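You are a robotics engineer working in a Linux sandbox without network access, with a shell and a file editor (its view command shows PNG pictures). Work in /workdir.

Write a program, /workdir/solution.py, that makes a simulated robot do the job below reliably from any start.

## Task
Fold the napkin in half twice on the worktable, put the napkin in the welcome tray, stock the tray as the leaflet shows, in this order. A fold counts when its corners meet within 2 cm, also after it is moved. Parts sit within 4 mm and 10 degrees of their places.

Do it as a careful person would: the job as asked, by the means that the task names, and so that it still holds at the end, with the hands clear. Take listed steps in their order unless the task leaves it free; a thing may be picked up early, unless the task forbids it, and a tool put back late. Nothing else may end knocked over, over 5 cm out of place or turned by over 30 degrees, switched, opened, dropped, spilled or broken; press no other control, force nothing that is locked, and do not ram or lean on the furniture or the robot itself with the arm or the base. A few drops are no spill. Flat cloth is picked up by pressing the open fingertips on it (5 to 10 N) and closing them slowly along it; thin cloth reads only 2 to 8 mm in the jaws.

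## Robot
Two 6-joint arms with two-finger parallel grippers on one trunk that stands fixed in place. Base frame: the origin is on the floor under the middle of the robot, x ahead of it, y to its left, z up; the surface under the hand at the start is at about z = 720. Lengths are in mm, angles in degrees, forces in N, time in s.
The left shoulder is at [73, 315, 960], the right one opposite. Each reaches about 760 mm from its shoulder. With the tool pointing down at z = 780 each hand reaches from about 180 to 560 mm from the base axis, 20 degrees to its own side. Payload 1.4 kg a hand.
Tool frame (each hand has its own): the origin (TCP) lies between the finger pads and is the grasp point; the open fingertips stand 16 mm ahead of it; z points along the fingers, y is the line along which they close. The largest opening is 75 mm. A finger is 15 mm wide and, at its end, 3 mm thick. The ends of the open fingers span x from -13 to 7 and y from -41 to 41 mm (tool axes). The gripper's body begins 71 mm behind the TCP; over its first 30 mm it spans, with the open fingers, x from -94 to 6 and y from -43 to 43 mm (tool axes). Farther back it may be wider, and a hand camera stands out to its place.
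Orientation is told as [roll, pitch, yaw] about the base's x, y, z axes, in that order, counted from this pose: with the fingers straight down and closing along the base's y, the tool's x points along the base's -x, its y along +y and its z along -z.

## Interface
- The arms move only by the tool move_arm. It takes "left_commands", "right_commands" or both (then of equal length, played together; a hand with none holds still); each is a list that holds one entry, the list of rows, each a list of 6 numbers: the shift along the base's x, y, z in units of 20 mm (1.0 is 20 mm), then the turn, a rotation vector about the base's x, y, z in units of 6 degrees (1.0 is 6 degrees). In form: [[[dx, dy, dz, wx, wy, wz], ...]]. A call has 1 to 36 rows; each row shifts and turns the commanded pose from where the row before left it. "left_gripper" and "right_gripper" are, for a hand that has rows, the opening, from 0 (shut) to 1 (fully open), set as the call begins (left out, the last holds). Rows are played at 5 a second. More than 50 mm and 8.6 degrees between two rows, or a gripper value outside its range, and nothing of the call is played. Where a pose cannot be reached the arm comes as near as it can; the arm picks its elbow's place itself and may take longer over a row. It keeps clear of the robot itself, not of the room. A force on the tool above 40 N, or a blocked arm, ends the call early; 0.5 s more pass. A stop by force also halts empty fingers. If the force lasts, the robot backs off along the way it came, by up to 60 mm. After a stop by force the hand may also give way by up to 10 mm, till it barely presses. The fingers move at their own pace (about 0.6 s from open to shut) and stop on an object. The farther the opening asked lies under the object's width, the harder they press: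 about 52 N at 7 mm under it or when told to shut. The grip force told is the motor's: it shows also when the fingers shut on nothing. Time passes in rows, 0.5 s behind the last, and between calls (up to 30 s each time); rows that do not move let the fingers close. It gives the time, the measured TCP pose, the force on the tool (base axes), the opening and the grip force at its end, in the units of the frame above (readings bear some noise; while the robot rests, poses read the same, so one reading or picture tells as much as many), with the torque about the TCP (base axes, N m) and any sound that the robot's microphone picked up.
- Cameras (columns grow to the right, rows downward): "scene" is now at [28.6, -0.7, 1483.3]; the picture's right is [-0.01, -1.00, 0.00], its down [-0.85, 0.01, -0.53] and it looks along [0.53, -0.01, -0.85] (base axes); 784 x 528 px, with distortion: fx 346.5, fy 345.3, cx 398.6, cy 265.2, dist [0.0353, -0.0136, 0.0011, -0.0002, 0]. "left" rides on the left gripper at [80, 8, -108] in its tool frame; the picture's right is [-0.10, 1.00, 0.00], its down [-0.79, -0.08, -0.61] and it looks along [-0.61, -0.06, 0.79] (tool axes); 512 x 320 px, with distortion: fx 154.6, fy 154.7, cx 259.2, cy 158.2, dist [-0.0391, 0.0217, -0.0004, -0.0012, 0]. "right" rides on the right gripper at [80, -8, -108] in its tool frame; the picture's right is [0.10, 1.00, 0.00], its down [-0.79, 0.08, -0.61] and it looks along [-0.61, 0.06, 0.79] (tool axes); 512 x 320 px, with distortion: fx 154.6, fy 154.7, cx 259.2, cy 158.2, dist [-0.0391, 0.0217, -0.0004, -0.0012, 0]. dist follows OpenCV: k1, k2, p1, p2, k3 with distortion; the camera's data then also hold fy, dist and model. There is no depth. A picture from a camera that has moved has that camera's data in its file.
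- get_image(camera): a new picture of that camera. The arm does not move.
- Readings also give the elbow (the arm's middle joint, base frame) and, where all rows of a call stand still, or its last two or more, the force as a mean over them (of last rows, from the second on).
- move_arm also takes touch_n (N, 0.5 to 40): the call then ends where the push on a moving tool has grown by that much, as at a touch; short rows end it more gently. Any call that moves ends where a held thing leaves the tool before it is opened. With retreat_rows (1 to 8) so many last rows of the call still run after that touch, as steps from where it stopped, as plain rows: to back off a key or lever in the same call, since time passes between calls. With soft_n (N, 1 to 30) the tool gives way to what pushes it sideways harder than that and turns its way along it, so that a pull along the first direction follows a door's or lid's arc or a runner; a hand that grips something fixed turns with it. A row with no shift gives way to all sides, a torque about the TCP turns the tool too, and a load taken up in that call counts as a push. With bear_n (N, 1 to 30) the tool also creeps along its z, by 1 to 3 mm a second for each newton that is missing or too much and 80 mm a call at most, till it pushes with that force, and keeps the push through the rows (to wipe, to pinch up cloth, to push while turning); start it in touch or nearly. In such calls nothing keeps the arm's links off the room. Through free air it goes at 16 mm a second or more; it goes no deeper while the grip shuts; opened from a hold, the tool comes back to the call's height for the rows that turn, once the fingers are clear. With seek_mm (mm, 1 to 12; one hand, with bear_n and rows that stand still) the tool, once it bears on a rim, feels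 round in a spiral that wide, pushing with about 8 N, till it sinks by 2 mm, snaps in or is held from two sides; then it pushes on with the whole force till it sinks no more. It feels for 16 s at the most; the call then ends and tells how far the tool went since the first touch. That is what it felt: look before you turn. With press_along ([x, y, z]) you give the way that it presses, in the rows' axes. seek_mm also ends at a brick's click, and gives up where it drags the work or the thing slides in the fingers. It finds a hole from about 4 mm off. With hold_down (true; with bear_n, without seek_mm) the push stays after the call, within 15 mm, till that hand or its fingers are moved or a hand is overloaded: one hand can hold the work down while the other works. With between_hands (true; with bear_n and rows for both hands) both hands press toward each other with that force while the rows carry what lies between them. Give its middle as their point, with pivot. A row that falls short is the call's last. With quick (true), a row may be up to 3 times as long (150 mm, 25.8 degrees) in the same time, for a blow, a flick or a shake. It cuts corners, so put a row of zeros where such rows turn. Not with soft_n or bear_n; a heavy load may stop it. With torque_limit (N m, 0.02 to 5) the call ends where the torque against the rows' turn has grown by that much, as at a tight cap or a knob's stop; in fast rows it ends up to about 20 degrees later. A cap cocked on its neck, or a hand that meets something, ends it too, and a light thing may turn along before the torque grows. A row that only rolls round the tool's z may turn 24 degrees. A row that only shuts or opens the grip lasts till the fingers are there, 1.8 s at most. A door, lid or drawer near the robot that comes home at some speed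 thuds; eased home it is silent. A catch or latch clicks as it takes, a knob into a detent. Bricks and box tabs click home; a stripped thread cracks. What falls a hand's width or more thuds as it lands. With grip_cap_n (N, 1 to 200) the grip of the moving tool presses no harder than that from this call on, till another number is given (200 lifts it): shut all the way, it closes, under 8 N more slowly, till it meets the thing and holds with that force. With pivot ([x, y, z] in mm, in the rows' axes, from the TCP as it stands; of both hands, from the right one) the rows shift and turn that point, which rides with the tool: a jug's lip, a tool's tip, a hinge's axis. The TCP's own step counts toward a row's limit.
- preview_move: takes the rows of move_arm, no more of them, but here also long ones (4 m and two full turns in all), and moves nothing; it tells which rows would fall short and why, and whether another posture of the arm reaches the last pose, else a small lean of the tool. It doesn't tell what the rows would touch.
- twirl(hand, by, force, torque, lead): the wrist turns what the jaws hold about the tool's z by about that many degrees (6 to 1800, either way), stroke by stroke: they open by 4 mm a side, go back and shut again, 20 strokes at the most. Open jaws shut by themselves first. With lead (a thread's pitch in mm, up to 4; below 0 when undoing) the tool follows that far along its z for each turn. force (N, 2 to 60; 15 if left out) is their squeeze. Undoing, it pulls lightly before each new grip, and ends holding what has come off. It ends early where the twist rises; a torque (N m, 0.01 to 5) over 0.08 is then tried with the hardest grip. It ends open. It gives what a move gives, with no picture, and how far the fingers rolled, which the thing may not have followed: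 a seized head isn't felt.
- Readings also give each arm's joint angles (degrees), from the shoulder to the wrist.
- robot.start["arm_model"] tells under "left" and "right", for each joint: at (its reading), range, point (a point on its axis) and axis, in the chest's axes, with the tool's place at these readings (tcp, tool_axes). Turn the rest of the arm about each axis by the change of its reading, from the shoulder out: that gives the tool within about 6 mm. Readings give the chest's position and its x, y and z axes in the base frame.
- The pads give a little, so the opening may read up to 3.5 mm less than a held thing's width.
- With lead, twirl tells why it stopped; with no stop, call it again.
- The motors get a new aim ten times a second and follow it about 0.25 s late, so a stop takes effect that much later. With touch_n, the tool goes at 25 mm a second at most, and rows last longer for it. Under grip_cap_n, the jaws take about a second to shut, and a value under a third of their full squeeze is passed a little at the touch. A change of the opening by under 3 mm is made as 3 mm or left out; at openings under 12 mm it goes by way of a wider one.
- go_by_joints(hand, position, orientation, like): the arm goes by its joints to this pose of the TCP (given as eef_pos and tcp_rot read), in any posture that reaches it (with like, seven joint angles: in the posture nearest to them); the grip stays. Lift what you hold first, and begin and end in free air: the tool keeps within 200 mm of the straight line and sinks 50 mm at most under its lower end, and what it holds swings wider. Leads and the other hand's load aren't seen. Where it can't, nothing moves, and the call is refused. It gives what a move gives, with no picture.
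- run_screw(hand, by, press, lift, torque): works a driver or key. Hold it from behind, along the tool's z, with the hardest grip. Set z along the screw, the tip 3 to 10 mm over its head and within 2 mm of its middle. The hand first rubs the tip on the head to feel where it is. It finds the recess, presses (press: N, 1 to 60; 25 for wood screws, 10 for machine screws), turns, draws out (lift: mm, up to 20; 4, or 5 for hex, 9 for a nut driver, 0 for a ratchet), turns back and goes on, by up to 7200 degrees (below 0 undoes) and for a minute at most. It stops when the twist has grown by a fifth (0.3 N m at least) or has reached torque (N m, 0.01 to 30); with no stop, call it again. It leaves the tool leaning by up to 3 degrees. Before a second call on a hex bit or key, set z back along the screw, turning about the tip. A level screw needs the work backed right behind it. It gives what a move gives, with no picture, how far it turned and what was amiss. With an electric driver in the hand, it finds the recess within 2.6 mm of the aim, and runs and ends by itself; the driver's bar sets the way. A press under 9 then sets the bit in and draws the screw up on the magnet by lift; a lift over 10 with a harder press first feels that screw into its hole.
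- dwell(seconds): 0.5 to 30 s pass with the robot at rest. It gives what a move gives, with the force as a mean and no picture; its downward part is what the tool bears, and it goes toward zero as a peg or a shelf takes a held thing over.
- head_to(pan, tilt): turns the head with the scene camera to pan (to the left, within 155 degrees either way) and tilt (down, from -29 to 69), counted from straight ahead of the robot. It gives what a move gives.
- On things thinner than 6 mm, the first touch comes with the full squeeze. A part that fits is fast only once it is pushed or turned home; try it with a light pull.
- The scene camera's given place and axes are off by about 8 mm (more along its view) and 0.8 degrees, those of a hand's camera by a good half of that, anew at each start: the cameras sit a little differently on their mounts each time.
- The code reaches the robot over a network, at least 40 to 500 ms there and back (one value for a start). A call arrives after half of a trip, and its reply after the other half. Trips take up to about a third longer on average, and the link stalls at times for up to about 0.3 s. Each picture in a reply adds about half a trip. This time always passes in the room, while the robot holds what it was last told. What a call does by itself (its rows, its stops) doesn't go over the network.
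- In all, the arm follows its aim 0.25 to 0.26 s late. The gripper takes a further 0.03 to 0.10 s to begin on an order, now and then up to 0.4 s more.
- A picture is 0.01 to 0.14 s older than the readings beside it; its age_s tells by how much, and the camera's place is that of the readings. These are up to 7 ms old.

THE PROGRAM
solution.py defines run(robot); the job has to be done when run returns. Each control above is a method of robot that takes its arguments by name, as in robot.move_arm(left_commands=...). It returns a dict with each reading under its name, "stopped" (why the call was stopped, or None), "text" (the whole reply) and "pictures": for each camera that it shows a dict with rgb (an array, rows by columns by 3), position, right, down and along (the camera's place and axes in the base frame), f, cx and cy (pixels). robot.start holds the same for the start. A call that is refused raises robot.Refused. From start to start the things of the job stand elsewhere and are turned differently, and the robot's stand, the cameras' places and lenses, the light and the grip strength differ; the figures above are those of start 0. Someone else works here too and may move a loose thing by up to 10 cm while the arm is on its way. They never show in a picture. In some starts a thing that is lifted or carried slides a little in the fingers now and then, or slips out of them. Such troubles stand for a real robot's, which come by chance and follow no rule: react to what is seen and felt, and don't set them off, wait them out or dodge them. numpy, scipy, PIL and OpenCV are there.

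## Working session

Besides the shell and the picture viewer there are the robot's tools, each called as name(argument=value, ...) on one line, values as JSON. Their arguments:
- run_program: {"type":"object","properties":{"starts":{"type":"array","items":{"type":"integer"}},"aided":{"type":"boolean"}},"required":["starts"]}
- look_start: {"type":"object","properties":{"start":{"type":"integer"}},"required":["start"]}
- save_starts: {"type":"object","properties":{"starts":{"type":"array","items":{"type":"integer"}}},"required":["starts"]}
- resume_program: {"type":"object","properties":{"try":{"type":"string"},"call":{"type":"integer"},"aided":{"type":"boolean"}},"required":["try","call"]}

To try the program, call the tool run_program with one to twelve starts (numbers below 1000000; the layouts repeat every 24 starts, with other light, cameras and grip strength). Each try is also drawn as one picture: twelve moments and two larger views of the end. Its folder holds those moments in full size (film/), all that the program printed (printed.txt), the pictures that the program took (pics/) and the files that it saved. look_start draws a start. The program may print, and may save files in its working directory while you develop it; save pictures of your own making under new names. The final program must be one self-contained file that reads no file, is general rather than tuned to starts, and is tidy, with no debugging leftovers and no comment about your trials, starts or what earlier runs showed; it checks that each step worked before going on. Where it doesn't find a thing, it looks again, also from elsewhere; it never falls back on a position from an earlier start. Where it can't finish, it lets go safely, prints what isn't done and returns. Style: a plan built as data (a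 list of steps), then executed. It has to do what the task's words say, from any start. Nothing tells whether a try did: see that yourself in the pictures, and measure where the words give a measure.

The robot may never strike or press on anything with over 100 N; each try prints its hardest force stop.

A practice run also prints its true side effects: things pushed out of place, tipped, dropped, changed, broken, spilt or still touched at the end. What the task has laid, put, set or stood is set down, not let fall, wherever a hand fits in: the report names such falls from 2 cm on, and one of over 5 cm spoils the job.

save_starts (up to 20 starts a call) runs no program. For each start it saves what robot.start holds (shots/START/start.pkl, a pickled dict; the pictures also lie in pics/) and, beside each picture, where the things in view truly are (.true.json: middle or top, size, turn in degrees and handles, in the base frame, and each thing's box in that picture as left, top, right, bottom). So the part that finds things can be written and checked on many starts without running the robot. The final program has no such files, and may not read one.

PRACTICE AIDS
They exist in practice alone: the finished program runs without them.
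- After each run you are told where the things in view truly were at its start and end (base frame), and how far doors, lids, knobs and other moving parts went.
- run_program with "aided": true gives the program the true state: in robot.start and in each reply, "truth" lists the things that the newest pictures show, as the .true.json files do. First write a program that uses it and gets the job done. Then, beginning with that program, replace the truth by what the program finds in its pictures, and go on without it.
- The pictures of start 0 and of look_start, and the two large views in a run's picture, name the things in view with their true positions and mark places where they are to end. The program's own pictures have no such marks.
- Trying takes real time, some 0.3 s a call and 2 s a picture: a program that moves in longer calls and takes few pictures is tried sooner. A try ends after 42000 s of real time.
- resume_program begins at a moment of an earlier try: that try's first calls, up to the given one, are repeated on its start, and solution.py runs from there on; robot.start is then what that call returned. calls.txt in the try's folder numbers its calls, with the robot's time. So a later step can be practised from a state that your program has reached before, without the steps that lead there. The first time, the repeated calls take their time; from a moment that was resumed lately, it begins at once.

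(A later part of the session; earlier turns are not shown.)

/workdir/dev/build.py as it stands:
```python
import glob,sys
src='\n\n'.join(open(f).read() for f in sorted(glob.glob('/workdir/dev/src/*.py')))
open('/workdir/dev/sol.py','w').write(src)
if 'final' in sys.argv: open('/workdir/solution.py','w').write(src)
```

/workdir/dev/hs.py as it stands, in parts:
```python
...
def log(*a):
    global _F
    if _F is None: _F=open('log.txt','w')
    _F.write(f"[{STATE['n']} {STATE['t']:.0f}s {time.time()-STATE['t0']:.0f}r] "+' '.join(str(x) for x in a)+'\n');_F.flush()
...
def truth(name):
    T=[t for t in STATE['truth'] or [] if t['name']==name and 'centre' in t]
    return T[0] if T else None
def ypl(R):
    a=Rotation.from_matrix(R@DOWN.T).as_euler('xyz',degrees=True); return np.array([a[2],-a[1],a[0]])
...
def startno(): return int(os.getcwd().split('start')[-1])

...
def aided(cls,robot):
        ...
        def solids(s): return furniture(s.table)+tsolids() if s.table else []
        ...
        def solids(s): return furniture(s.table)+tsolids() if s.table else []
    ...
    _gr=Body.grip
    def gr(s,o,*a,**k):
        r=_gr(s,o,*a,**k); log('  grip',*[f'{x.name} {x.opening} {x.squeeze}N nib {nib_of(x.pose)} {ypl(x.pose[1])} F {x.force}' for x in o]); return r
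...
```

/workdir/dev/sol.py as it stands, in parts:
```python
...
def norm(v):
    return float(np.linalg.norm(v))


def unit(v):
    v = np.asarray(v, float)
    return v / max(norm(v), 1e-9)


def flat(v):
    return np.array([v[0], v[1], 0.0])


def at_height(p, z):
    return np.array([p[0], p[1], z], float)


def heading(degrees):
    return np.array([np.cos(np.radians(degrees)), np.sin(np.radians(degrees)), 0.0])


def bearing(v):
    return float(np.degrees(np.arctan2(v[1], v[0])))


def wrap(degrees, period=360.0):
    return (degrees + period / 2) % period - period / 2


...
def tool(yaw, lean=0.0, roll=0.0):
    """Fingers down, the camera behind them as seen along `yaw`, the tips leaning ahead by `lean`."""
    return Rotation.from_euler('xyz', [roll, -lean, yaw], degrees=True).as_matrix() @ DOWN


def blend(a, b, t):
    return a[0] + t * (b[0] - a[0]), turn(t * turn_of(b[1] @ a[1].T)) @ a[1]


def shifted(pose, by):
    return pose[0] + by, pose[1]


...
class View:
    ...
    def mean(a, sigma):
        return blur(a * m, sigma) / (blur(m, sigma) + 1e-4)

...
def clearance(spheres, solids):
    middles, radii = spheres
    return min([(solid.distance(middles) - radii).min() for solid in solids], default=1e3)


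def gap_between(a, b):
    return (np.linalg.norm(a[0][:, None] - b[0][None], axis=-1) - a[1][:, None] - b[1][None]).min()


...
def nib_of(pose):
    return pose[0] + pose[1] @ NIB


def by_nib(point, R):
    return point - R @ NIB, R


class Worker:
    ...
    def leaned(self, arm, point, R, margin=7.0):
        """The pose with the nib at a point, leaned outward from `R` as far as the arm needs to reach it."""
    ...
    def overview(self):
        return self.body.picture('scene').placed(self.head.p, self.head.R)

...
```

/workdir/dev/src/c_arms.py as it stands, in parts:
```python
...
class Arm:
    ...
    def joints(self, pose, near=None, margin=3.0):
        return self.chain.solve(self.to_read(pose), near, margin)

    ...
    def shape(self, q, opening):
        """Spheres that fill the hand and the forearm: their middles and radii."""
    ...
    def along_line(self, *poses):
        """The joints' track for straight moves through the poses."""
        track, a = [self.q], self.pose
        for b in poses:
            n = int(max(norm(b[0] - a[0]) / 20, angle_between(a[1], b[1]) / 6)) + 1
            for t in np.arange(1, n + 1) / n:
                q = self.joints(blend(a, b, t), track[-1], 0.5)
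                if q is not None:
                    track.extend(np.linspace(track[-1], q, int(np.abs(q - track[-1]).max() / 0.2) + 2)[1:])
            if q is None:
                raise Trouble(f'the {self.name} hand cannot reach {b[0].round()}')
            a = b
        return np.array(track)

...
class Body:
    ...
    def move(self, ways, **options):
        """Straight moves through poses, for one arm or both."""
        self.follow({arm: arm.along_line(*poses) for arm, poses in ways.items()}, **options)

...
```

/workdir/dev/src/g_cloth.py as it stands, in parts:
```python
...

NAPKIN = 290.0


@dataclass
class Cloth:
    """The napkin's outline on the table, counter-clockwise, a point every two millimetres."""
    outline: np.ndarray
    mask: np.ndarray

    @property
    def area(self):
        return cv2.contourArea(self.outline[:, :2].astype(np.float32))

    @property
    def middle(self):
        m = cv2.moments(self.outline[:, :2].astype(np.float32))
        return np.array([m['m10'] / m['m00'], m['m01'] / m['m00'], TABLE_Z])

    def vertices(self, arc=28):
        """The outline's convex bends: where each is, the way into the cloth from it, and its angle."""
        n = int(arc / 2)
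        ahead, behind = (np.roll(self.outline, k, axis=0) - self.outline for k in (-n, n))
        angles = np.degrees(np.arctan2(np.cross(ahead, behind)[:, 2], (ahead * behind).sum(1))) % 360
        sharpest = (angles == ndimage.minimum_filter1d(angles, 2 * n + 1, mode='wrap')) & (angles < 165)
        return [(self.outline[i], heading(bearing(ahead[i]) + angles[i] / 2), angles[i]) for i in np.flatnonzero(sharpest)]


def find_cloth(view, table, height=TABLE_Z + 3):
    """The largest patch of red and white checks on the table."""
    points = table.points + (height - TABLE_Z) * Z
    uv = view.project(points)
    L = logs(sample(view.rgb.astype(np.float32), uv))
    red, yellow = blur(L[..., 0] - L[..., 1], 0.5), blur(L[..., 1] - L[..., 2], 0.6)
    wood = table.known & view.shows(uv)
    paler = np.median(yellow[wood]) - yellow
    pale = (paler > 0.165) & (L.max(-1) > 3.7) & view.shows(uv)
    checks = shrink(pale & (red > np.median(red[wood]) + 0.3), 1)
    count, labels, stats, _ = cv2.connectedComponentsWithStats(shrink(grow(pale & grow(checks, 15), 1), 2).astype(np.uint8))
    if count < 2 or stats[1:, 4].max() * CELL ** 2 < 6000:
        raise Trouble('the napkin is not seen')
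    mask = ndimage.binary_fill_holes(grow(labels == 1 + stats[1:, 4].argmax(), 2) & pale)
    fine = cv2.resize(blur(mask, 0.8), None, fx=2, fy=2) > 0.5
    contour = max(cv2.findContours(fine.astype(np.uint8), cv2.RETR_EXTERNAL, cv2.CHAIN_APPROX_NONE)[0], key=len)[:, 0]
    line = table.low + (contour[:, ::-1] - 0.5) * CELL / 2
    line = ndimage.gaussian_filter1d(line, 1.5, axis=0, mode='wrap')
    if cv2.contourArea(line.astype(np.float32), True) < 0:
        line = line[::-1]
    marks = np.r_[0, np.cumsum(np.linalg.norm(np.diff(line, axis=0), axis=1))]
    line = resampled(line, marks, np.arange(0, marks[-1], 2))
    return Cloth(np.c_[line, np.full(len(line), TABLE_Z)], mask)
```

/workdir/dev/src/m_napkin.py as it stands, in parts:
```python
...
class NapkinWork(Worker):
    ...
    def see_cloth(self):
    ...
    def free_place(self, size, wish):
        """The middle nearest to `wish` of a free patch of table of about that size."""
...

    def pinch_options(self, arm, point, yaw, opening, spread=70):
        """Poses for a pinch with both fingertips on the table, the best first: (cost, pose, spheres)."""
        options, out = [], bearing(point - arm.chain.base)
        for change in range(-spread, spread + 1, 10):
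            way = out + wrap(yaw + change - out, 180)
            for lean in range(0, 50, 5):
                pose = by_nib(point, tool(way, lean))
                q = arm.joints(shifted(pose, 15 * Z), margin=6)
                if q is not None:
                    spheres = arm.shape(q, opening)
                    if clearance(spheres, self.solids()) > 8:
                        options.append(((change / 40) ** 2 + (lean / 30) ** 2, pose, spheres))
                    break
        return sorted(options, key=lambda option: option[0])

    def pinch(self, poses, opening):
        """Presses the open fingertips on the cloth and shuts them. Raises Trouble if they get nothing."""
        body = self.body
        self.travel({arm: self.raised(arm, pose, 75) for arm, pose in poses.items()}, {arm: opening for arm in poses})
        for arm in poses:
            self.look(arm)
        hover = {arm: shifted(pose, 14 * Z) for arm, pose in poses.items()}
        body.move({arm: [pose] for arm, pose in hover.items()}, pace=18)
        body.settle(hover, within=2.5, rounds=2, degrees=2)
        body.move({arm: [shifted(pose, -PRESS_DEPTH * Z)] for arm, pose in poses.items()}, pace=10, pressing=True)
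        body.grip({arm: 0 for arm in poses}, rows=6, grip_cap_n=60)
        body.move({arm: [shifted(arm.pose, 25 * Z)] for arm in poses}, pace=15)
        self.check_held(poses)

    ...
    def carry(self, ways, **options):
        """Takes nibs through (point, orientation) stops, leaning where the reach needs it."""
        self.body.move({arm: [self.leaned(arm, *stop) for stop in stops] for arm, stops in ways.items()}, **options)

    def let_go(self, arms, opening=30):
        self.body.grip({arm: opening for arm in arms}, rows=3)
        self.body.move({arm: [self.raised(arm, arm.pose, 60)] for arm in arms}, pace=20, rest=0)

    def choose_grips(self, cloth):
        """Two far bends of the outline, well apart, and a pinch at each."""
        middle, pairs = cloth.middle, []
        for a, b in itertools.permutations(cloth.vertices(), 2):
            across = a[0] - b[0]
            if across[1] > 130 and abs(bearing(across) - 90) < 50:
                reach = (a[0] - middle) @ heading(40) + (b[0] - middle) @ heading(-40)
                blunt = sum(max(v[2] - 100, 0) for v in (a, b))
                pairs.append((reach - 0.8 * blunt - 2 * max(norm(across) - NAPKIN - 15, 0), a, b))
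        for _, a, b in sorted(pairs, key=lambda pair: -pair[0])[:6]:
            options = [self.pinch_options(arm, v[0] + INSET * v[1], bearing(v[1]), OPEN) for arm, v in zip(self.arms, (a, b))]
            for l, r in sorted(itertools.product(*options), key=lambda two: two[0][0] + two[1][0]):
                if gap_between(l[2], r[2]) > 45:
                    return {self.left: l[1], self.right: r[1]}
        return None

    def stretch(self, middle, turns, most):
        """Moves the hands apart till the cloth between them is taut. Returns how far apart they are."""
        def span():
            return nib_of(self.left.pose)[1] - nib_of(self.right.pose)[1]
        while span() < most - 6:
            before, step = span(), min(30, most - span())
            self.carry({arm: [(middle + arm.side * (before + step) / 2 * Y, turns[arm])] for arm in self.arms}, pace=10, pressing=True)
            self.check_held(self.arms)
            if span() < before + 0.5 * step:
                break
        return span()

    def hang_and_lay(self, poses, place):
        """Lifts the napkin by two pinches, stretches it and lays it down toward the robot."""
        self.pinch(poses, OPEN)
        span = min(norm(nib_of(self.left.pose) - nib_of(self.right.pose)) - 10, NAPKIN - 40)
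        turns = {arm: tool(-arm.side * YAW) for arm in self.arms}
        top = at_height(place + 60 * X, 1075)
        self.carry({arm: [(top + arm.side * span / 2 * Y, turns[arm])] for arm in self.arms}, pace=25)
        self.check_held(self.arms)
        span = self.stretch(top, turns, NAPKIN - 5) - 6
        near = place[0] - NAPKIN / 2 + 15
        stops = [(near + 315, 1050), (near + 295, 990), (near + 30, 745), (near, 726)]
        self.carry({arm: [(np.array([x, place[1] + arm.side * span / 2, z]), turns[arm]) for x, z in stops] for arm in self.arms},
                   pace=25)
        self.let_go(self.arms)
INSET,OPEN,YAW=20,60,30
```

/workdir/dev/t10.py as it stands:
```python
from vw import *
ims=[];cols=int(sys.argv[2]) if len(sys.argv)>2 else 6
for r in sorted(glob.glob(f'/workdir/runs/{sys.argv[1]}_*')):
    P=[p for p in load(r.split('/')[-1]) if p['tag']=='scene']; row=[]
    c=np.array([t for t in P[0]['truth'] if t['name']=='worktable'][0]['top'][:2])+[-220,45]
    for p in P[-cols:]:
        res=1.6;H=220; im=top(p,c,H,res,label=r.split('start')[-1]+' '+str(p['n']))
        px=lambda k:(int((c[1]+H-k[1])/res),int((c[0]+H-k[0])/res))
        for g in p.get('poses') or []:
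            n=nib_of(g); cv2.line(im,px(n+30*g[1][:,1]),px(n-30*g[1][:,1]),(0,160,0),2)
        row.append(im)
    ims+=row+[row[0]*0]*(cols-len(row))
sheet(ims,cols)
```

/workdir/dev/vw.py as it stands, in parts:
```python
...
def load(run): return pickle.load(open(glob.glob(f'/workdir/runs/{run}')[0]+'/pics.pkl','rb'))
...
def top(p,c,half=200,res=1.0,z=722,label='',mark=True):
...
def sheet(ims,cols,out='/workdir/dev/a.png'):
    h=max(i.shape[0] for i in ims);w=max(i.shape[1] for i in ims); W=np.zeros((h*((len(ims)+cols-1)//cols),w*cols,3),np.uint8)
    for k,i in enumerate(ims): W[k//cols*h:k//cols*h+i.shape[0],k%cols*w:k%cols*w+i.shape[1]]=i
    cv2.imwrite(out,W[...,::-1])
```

```bash
cd /workdir; for s in 18 2 21; do echo == $s; grep -vE 'look|File|\^|Traceback|^ |area|map off' runs/012_start$s/log.txt | sed 's/ [0-9]*s [0-9]*r\]/]/; s/array//g; s/  */ /g; s/F \[[^]]*\]//g' | cut -c1-170 | head -24; done; cd dev; python t10.py 012 6
```

```text
== 18
[0] variant (20, 60, 30)
[15] NAP 780.0 0.2 [[462, 38, 720], [503, -40, 725], [401, 6, 721], [464, 132, 721]]
[15] place [430. 34. 720.]
[15] grips [(([465., 118., 720.]), ([49.6, -0. , 0. ])), (([493., -21., 720.]), ([10.5, 5. , -0. ]))]
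[21] grip left 1.4 56.3N nib [466.4 119. 717.8] [49.5 -0.3 0.2]  right 2.9 11.3N nib [497.8 -16.5 719. ] [11. 6.2 1.2] 
[23] ! right hand out of reach, approached as far as the arm can: row 18 (row 18: the arm can't take that pose from this posture; short by 9.0 mm and 1.0 degrees)
[23] TROUBLE a hand fell short of its way
[24] grip left 30.2 0.2N nib [ 491.7 103.2 1074.8] [-31.2 34.9 3.7]  right 29.8 0.1N nib [ 492.6 -36.7 1074.8] [29.8 34.9 0.1] 
[27] NAP 769.0 0.24 [[460, 285, 742], [444, 118, 724], [441, 196, 721], [372, 179, 721]]
[27] place [430. 78. 720.]
[27] grips None
AttributeError: 'NoneType' object has no attribute 'items'

== 2
[0] variant (15, 75, 45)
[15] NAP 780.0 0.2 [[512, 88, 720], [553, 10, 725], [451, 56, 721], [514, 182, 721]]
[15] place [480. 68. 720.]
[15] grips [(([513., 173., 720.]), ([44.6, -0. , 0. ])), (([544., 27., 720.]), ([96.2, 40. , 0. ]))]
[24] grip left 1.4 55.4N nib [514.9 175.1 716.7] [44.6 0.5 0.1]  right 1.4 56.2N nib [546.4 29.4 720. ] [95.5 42. 0.1] 
[26] ! right hand out of reach, approached as far as the arm can: row 19 (row 19: the arm can't take that pose from this posture; short by 15.0 mm and 2.0 degrees)
[26] TROUBLE a hand fell short of its way
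[27] grip left 30.2 0.1N nib [ 543.3 139.6 1083.3] [-49.8 32.2 16.5]  right 30.3 0.1N nib [ 543.7 0.9 1067.5] [ 53.6 42.7 -13.7] 
[30] NAP 770.0 0.31 [[517, 65, 721], [466, -28, 721], [554, 121, 721], [565, 212, 723]]
[30] place [480. 68. 720.]
[30] grips [(([534., 224., 720.]), ([-94., -0., 0.])), (([570., -7., 720.]), ([-26.3, 30. , 0. ]))]
[34] TROUBLE the right hand cannot reach [568. -6. 748.]
[35] grip left 29.5 0.1N nib [533.6 217.3 789.5] [-94.6 -0.1 -1.1]  right 30.2 0.1N nib [573.7 -6.1 795.2] [-30.6 33.4 7.4] 
[39] NAP 770.0 0.31 [[517, 65, 721], [466, -28, 721], [554, 121, 721], [565, 212, 723]]
[39] place [480. 68. 720.]
[39] grips [(([534., 224., 720.]), ([-94.4, -0. , 0. ])), (([570., -7., 720.]), ([-17.9, 30. , 0. ]))]
[48] grip left 8.6 7.5N nib [531.4 223.5 716.1] [-94.1 -1.1 -0. ]  right 1.8 55.9N nib [573.2 -4.9 719.2] [-17.2 30.5 -0.2] 
[55] grip left 29.6 0.0N nib [348. 198.4 724.7] [-45.1 0.4 -0.5]  right 29.6 0.1N nib [364.3 -58. 721. ] [44.6 -0.2 0.5] 
[59] NAP 750.0 0.51 [[446, -44, 721], [363, -125, 721], [497, 134, 721], [367, 193, 721]]
[59] place [480. 68. 720.]
[59] grips [(([475., 126., 720.]), ([13.1, -0. , 0. ])), (([432., -31., 720.]), ([-30.3, -0. , 0. ]))]
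[66] grip left 2.1 45.0N nib [481.7 115.8 717.2] [12.1 0.6 -2.5]  right 1.7 56.5N nib [430.2 -32.1 717.2] [-30.3 -0.1 -0.2] 
[68] ! right hand out of reach, approached as far as the arm can: row 18 (row 18: the arm can't take that pose from this posture; short by 9.0 mm and 2.0 degrees)
[68] TROUBLE a hand fell short of its way
== 21
[0] variant (20, 60, 30)
[15] NAP 780.0 0.2 [[462, 88, 720], [503, 10, 725], [401, 56, 721], [464, 182, 721]]
[15] place [430. 76. 720.]
[15] grips [(([465., 170., 720.]), ([31.4, -0. , 0. ])), (([494., 32., 720.]), ([ 1., 15., 0.]))]
[21] grip left 2.3 7.9N nib [466.8 170.3 718.3] [30.3 0.4 0.4]  right 3.9 12.7N nib [500.4 48.8 721.3] [ 0.3 16.8 3.5] 
[30] grip left 30.1 0.0N nib [298.3 211.8 723.5] [-29.6 0.1 -1.2]  right 30.1 0.0N nib [299.8 -66.8 725.9] [30.4 -0.7 0.4] 
[34] NAP 762.0 0.35 [[417, 15, 726], [298, -87, 730], [351, 85, 721], [251, 239, 736]]
[34] place [430. 76. 720.]
[34] grips [(([270., 210., 720.]), ([-72.6, -0. , 0. ])), (([399., 19., 720.]), ([-8.9, -0. , 0. ]))]
[40] grip left 43.0 54.2N nib [268.9 213.7 717.3] [-72.1 -1.7 1.1]  right 1.6 53.9N nib [398.1 13.8 716.7] [-8.4 -0.2 -1. ] 
[46] grip left 29.9 0.0N nib [299.6 195. 726.7] [-29.5 0.7 -0.4]  right 29.4 0.1N nib [307.9 -32.7 721.2] [29.5 -0.3 2.1] 
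[50] NAP 751.0 0.58 [[291, -46, 751], [517, 45, 733], [391, 252, 721], [299, 212, 721]]
[50] place [450. 78. 720.]
[50] grips [(([384., 225., 720.]), ([74., -0., 0.])), (([503., 54., 720.]), ([ 1.6, 20. , 0. ]))]
[57] grip left 2.1 53.7N nib [393.1 216.8 718.7] [73.2 -1.7 -2.7]  right 2.3 14.8N nib [510.9 66.8 720.4] [ 1. 22. 2.8] 
[62] grip left 30.1 0.1N nib [313.8 180.3 725.5] [-29.9 -0.1 -1.2]  right 30.4 0.0N nib [318.1 -22.9 722.4] [30.9 -0.3 1.3] 
[66] NAP 751.0 0.82 [[531, -38, 727], [320, -37, 744], [337, 198, 743], [514, 249, 723]]
[66] place [430. 76. 720.]
[66] grips [(([497., 228., 720.]), ([48.5, -0. , 0. ])), (([518., -23., 720.]), ([-40.2, 10. , -0. ]))]
[73] grip left 1.6 54.0N nib [508.9 219.2 718.7] [48.1 0.4 -2.8]  right 1.8 54.0N nib [526.5 -11.3 718.9] [-40.6 9.8 3.1] 
[78] grip left 29.7 0.1N nib [301.3 186.9 728.1] [-30.6 1.4 -0.7]  right 29.9 0.1N nib [299.4 -27.5 723.7] [30.3 1.4 1.2] 
[82] NAP 745.0 0.86 [[316, -23, 735], [505, -91, 734], [540, 193, 725], [303, 187, 740]]
[82] place [430. 76. 720.]
[82] grips [(([517., 175., 720.]), ([36.6, -0. , 0. ])), (([500., -73., 720.]), ([116.8, -0. , 0. ]))]
```

View /workdir/dev/a.png

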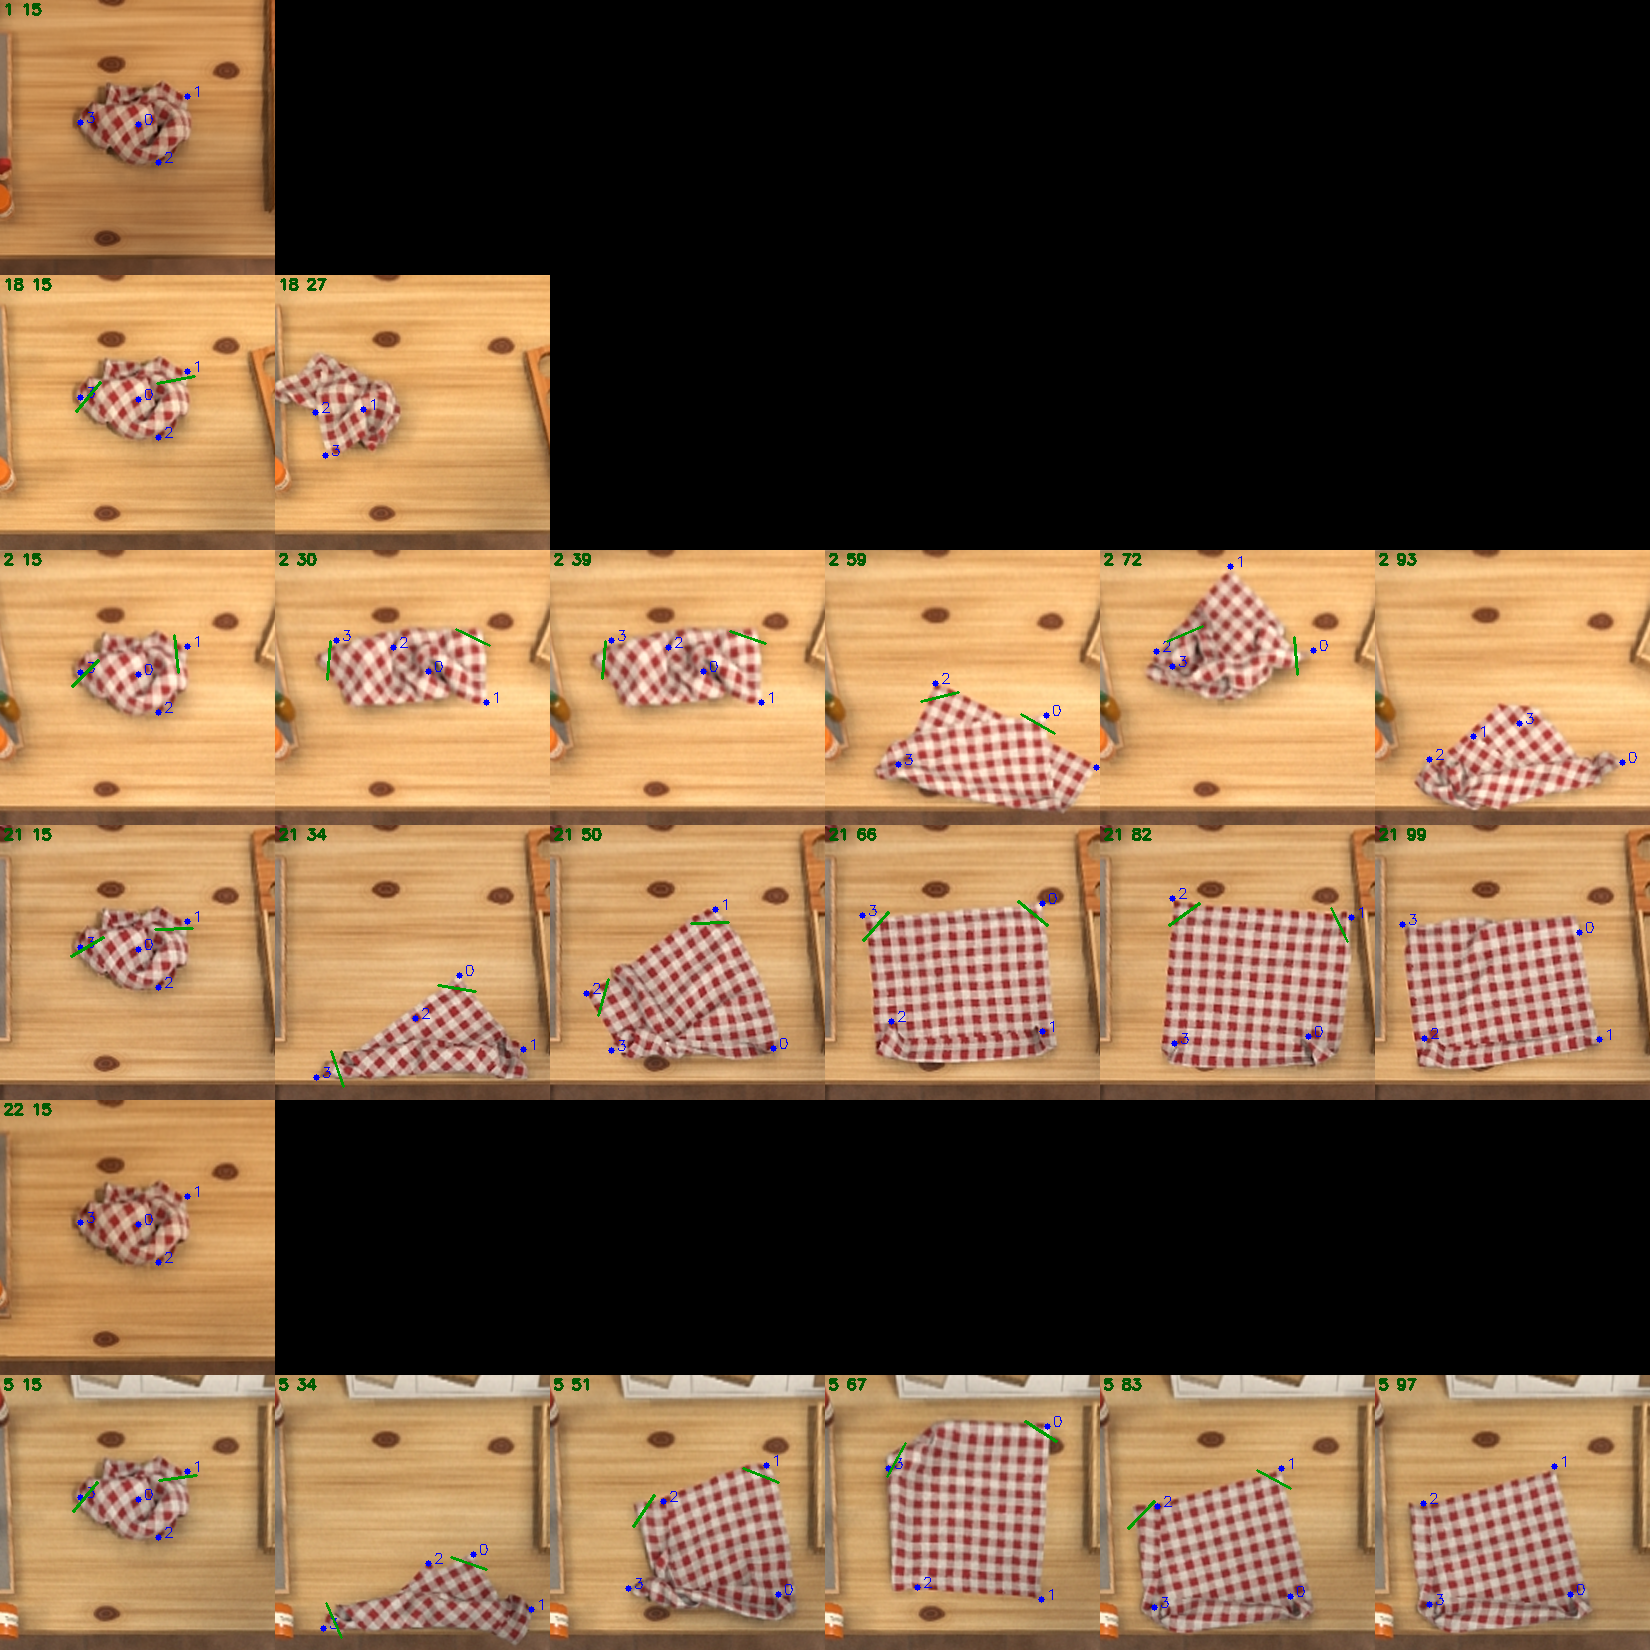

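```bash
cd /workdir/dev
python - <<'E'
from vw import *
P=load('012_start21'); ims=[]
S=[p for p in P if p['tag']=='scene']
for p in S[3:5]:
    H=170;res=.45;c=(420,90); im=top(p,c,H,res)
    o=p['cloth'].outline; cv2.polylines(im,[np.c_[(c[1]+H-o[:,1])/res,(c[0]+H-o[:,0])/res].astype(np.int32)],True,(0,200,0),1); ims.append(im)
for p in P:
    if 66<p['n']<74 and p['tag']!='scene': ims.append(top(p,(450,100+(70 if p['tag']=='left' else -70)),110,.29))
sheet(ims[:4],2)
E
```

```text
(no output)
```

View /workdir/dev/a.png

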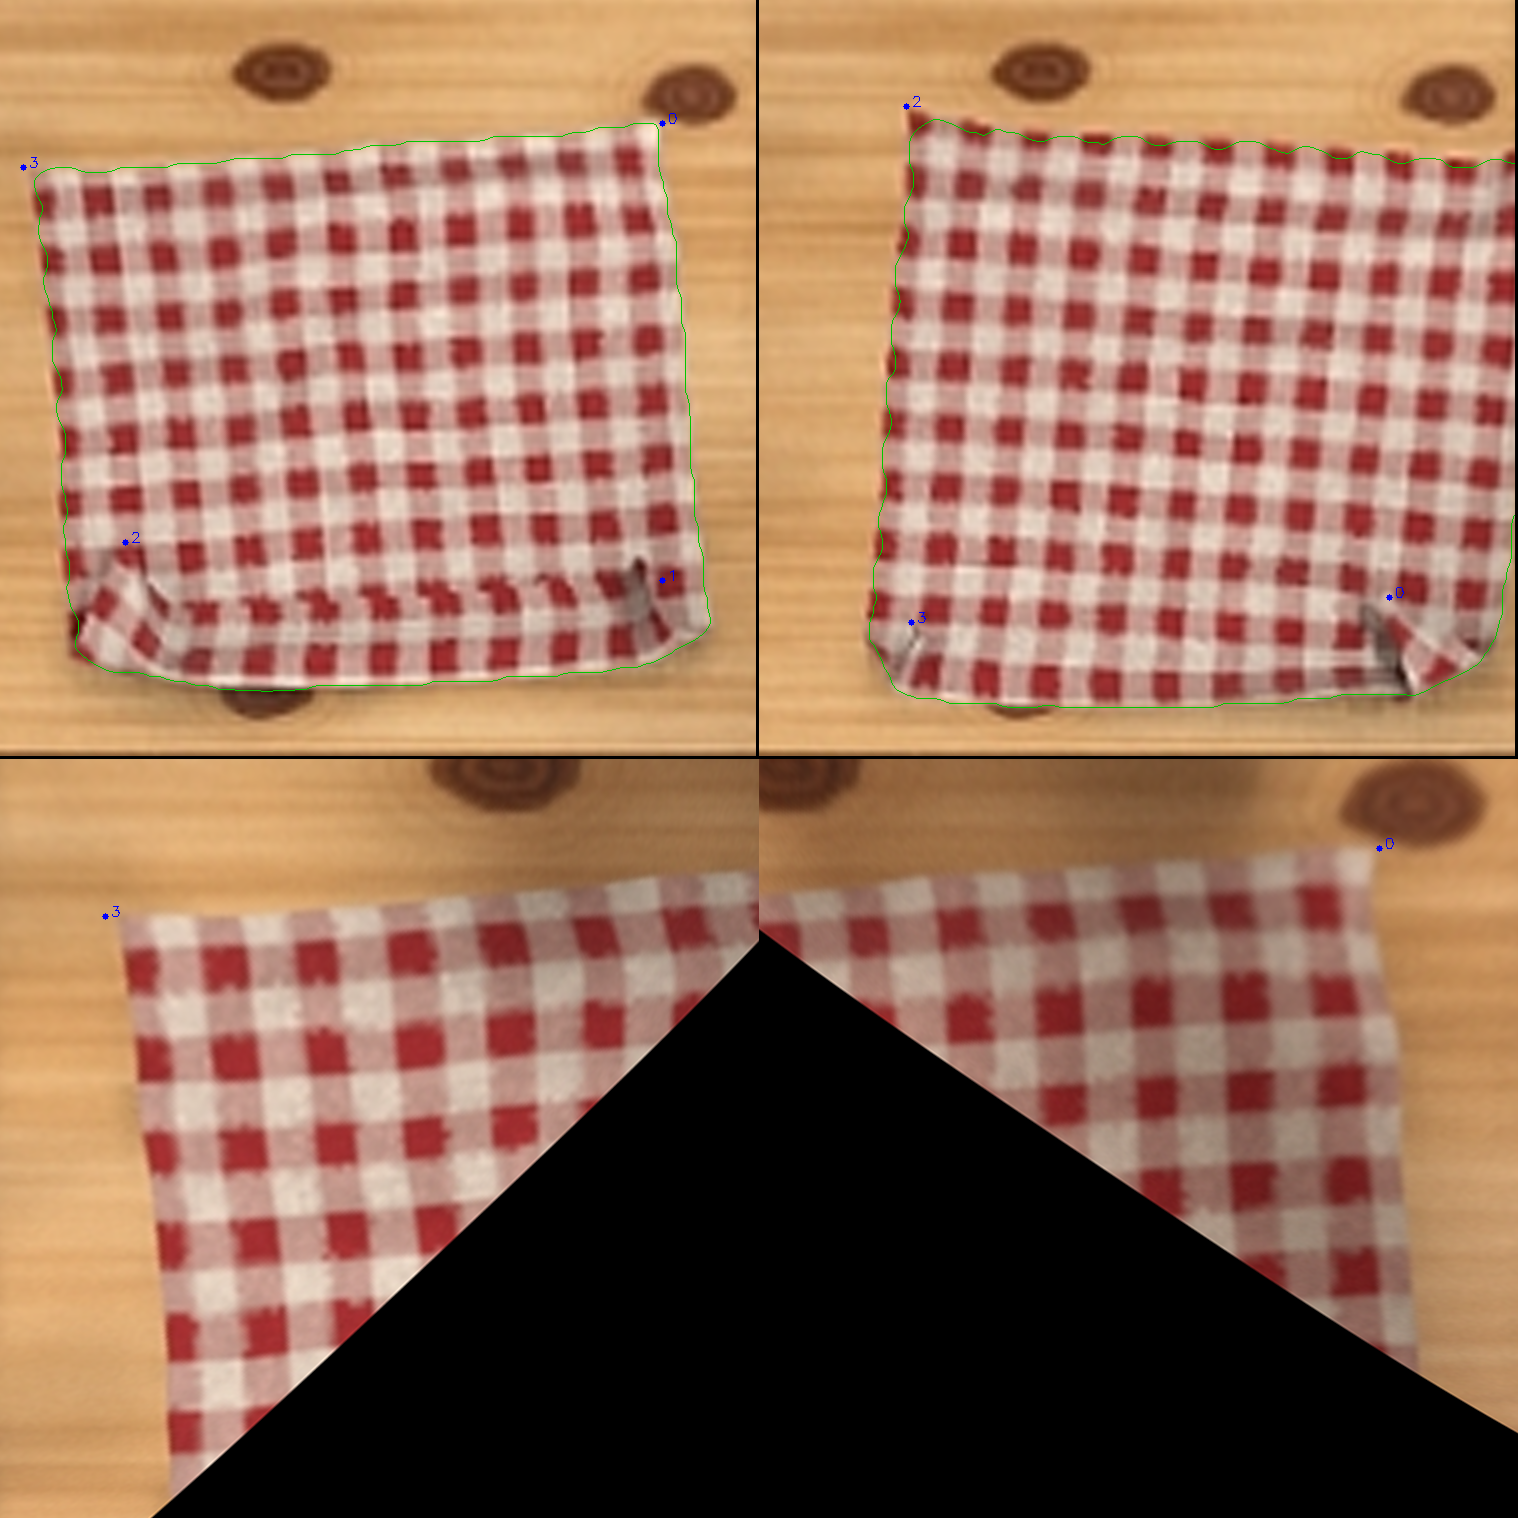

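```bash
cd /workdir; ls dev/src; python - <<'E'
p='dev/src/g_cloth.py'; s=open(p).read()
s=s.replace('NAPKIN = 290.0','NAPKIN = 283.0')
s=s.replace('''@dataclass
class Cloth:''','''@dataclass
class Bend:
    """A convex bend of an outline: its point, the ways along the outline from it, and its angle."""
    point: np.ndarray
    ahead: np.ndarray
    behind: np.ndarray
    angle: float

    @property
    def inward(self):
        return heading(bearing(self.ahead) + self.angle / 2)


@dataclass
class Cloth:''')
old=s[s.index('    def vertices'):s.index('def find_cloth')]
new='''    def bends(self):
        n = 14
        ahead, behind = (np.roll(self.outline, k, axis=0) - self.outline for k in (-n, n))
        angles = np.degrees(np.arctan2(np.cross(ahead, behind)[:, 2], (ahead * behind).sum(1))) % 360
        bends = []
        for i in np.flatnonzero((angles == ndimage.minimum_filter1d(angles, 2 * n + 1, mode='wrap')) & (angles < 165)):
            sides = [self.outline.take(i + way * np.arange(4, 24), axis=0, mode='wrap') for way in (1, -1)]
            u, v = (unit(side[10:].mean(0) - side[:10].mean(0)) for side in sides)
            along = np.linalg.lstsq(np.c_[u, -v], sides[1].mean(0) - sides[0].mean(0), rcond=None)[0][0]
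            tip = sides[0].mean(0) + along * u - self.outline[i]
            bends.append(Bend(self.outline[i] + unit(tip) * min(norm(tip), 6), u, v, (bearing(v) - bearing(u)) % 360))
        return [bend for bend in bends if bend.angle < 165]


'''
s=s.replace(old,new); open(p,'w').write(s)

p='dev/src/c_arms.py'; s=open(p).read()
s=s.replace('''                q = self.joints(blend(a, b, t), track[-1], 0.5)
''','''                q = self.joints(blend(a, b, t), track[-1], 4.0 if t < 1 else 1.0)
''')
open(p,'w').write(s)

p='dev/src/m_napkin.py'; s=open(p).read()
old=s[s.index('    def pinch_options'):s.index('    def pinch(self')]
new='''    def pinch_options(self, arm, point, yaw, opening, spread=60):
        """Poses for a pinch with both fingertips on the table, the best first: (cost, pose, spheres)."""
        options, out = [], bearing(point - arm.chain.base)
        for change in range(-spread, spread + 1, 10):
            way = out + wrap(yaw + change - out, 180)
            for lean in range(0, 50, 5):
                pose = by_nib(point, tool(way, lean))
                q = arm.joints(shifted(pose, 15 * Z), margin=8)
                if q is not None and clearance(arm.shape(q, opening), self.solids()) > 8:
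                    options.append(((change / 25) ** 2 + (lean / 40) ** 2, pose, arm.shape(q, opening)))
                    break
        return sorted(options, key=lambda option: option[0])

    def pinch_both(self, left, right, opening):
        """The best two pinches, given as (point, yaw), that the hands can make together."""
        options = [self.pinch_options(arm, *at, opening) for arm, at in zip(self.arms, (left, right))]
        for a, b in sorted(itertools.product(*options), key=lambda two: two[0][0] + two[1][0]):
            if gap_between(a[2], b[2]) > 25:
                return {self.left: a[1], self.right: b[1]}
        return None

'''
s=s.replace(old,new)
old=s[s.index('    def choose_grips'):s.index('    def stretch')]
new='''    def choose_grips(self, cloth):
        """Two far bends of the outline, well apart, and a pinch at each."""
        middle, pairs = cloth.middle, []
        for a, b in itertools.permutations([bend for bend in cloth.bends() if bend.point[0] > self.table.low[0] + 35], 2):
            across = a.point - b.point
            if across[1] > 120 and abs(bearing(across) - 90) < 50:
                reach = (a.point - middle) @ heading(40) + (b.point - middle) @ heading(-40)
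                blunt = sum(max(bend.angle - 100, 0) for bend in (a, b))
                pairs.append((reach - 0.8 * blunt - 2 * max(norm(across) - NAPKIN - 15, 0), a, b))
        for _, a, b in sorted(pairs, key=lambda pair: -pair[0])[:6]:
            poses = self.pinch_both(*[(bend.point + 22 * bend.inward, bearing(bend.inward)) for bend in (a, b)], 55)
            if poses:
                return poses
        return None

'''
s=s.replace(old,new)
s=s.replace('''        self.body.move({arm: [self.leaned(arm, *stop) for stop in stops] for arm, stops in ways.items()}, **options)
''','''        self.body.move({arm: [self.leaned(arm, *stop, 10.0) for stop in stops] for arm, stops in ways.items()}, **options)
''')
s=s.replace('def hang_and_lay(self, poses, place):','def hang_and_lay(self, poses, place, opening):').replace('self.pinch(poses, OPEN)','self.pinch(poses, opening)')
s=s.replace('''        top = at_height(place + 60 * X, 1075)
''','''        top = at_height(place + 100 * X, 1060)
''')
s=s.replace('''        near = place[0] - NAPKIN / 2 + 15
        stops = [(near + 315, 1050), (near + 295, 990), (near + 30, 745), (near, 726)]
''','''        HOOK('hang')
        near = place[0] - NAPKIN / 2
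        stops = [(near + 315, 1040), (near + 300, 990), (near + 165, 865), (near + 30, 745), (near, 724)]
''')
s=s.replace('''        self.let_go(self.arms)
INSET,OPEN,YAW=20,60,30''','''        HOOK('down')
        self.let_go(self.arms)
YAW=30
HOOK=lambda tag: None''')
open(p,'w').write(s)
E
python dev/build.py
cat > solution.py <<'E'
import sys; sys.path.insert(0,'/workdir/dev')
from hs import *
VAR=[('hem',0,9,40),('hem',12,9,40),('hem',20,9,30),('hem',8,14,60),('perp',10,0,45),('perp',18,0,45),('diag',0,0,50),('hem',22,6,45)]
@guarded
def run(robot):
    w=aided(NapkinWork,robot); k=(startno()//24)*3; ids=[]
    def hook(tag):
        if not ids: return
        w.overview(); oc=np.array(truth('napkin')['own_corners'])
        log('  ',tag,*[f'{a.name[0]} open {a.opening} corner-nib {(oc[i]-nib_of(a.pose)).round()}' for a,i in zip(w.arms,ids)],'span',round(norm(nib_of(w.left.pose)-nib_of(w.right.pose))))
        STATE['pics'][-1]['tag']=tag
    sol.HOOK=hook
    for i in range(9):
        c=w.see_cloth(); STATE['pics'][-1]['cloth']=c; t=truth('napkin'); oc=np.array(t['own_corners'])
        if ids: log('RESULT',v,'open',t['lies_open'],'width',round(norm(oc[ids[0]]-oc[ids[1]])),'sides',[round(norm(oc[a]-oc[(2*a-b)%4])) for a,b in (ids,ids[::-1])],'z',oc[ids,2])
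        place=w.free_place((290,290),np.array([w.table.low[0]+175,c.middle[1]*.5,720]))
        far=sorted(np.argsort(-oc[:,0])[:2],key=lambda i:-oc[i,1]); ids=[]; op=55; poses=None
        if abs(far[0]-far[1])!=2 and norm(oc[far[0]]-oc[far[1]])>272 and oc[far,2].max()<732 and oc[far[0],1]-oc[far[1],1]>230:
            v=VAR[k%len(VAR)]; k+=1; ids=far; op=v[3]; at=[]
            for a,b in (far,far[::-1]):
                e=unit(flat(oc[b]-oc[a])); n=np.cross(e,Z); n*=-np.sign(n[0]); d=unit(e+n); p=at_height(oc[a],720)
                at.append({'hem':(p+v[1]*e+v[2]*n,bearing(n)),'perp':(p+v[1]*d,bearing(d)),'diag':(p+v[1]*d,bearing(d)+90)}[v[0]])
            poses=w.pinch_both(*at,op); log('VARIANT',v)
        else: poses=w.choose_grips(c)
        log('grips',poses and [(nib_of(p).round(),ypl(p[1])) for p in poses.values()])
        STATE['pics'][-1]['poses']=poses and list(poses.values())
        if i==8: break
        try: w.hang_and_lay(poses,place,op)
        except Trouble as e:
            log('TROUBLE',e,[a.opening for a in w.arms],gap_between(*[a.shape(a.q,a.opening) for a in w.arms]),np.degrees([a.q for a in w.arms])); ids=[]; w.let_go(w.arms)
E
sed -i "s/def gr(s,o,\*a,\*\*k):/def gr(s,o,*a,**k):/" dev/hs.py
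```

```text
a_geometry.py
b_table.py
c_arms.py
d_room.py
g_cloth.py
k_hands.py
m_napkin.py
```

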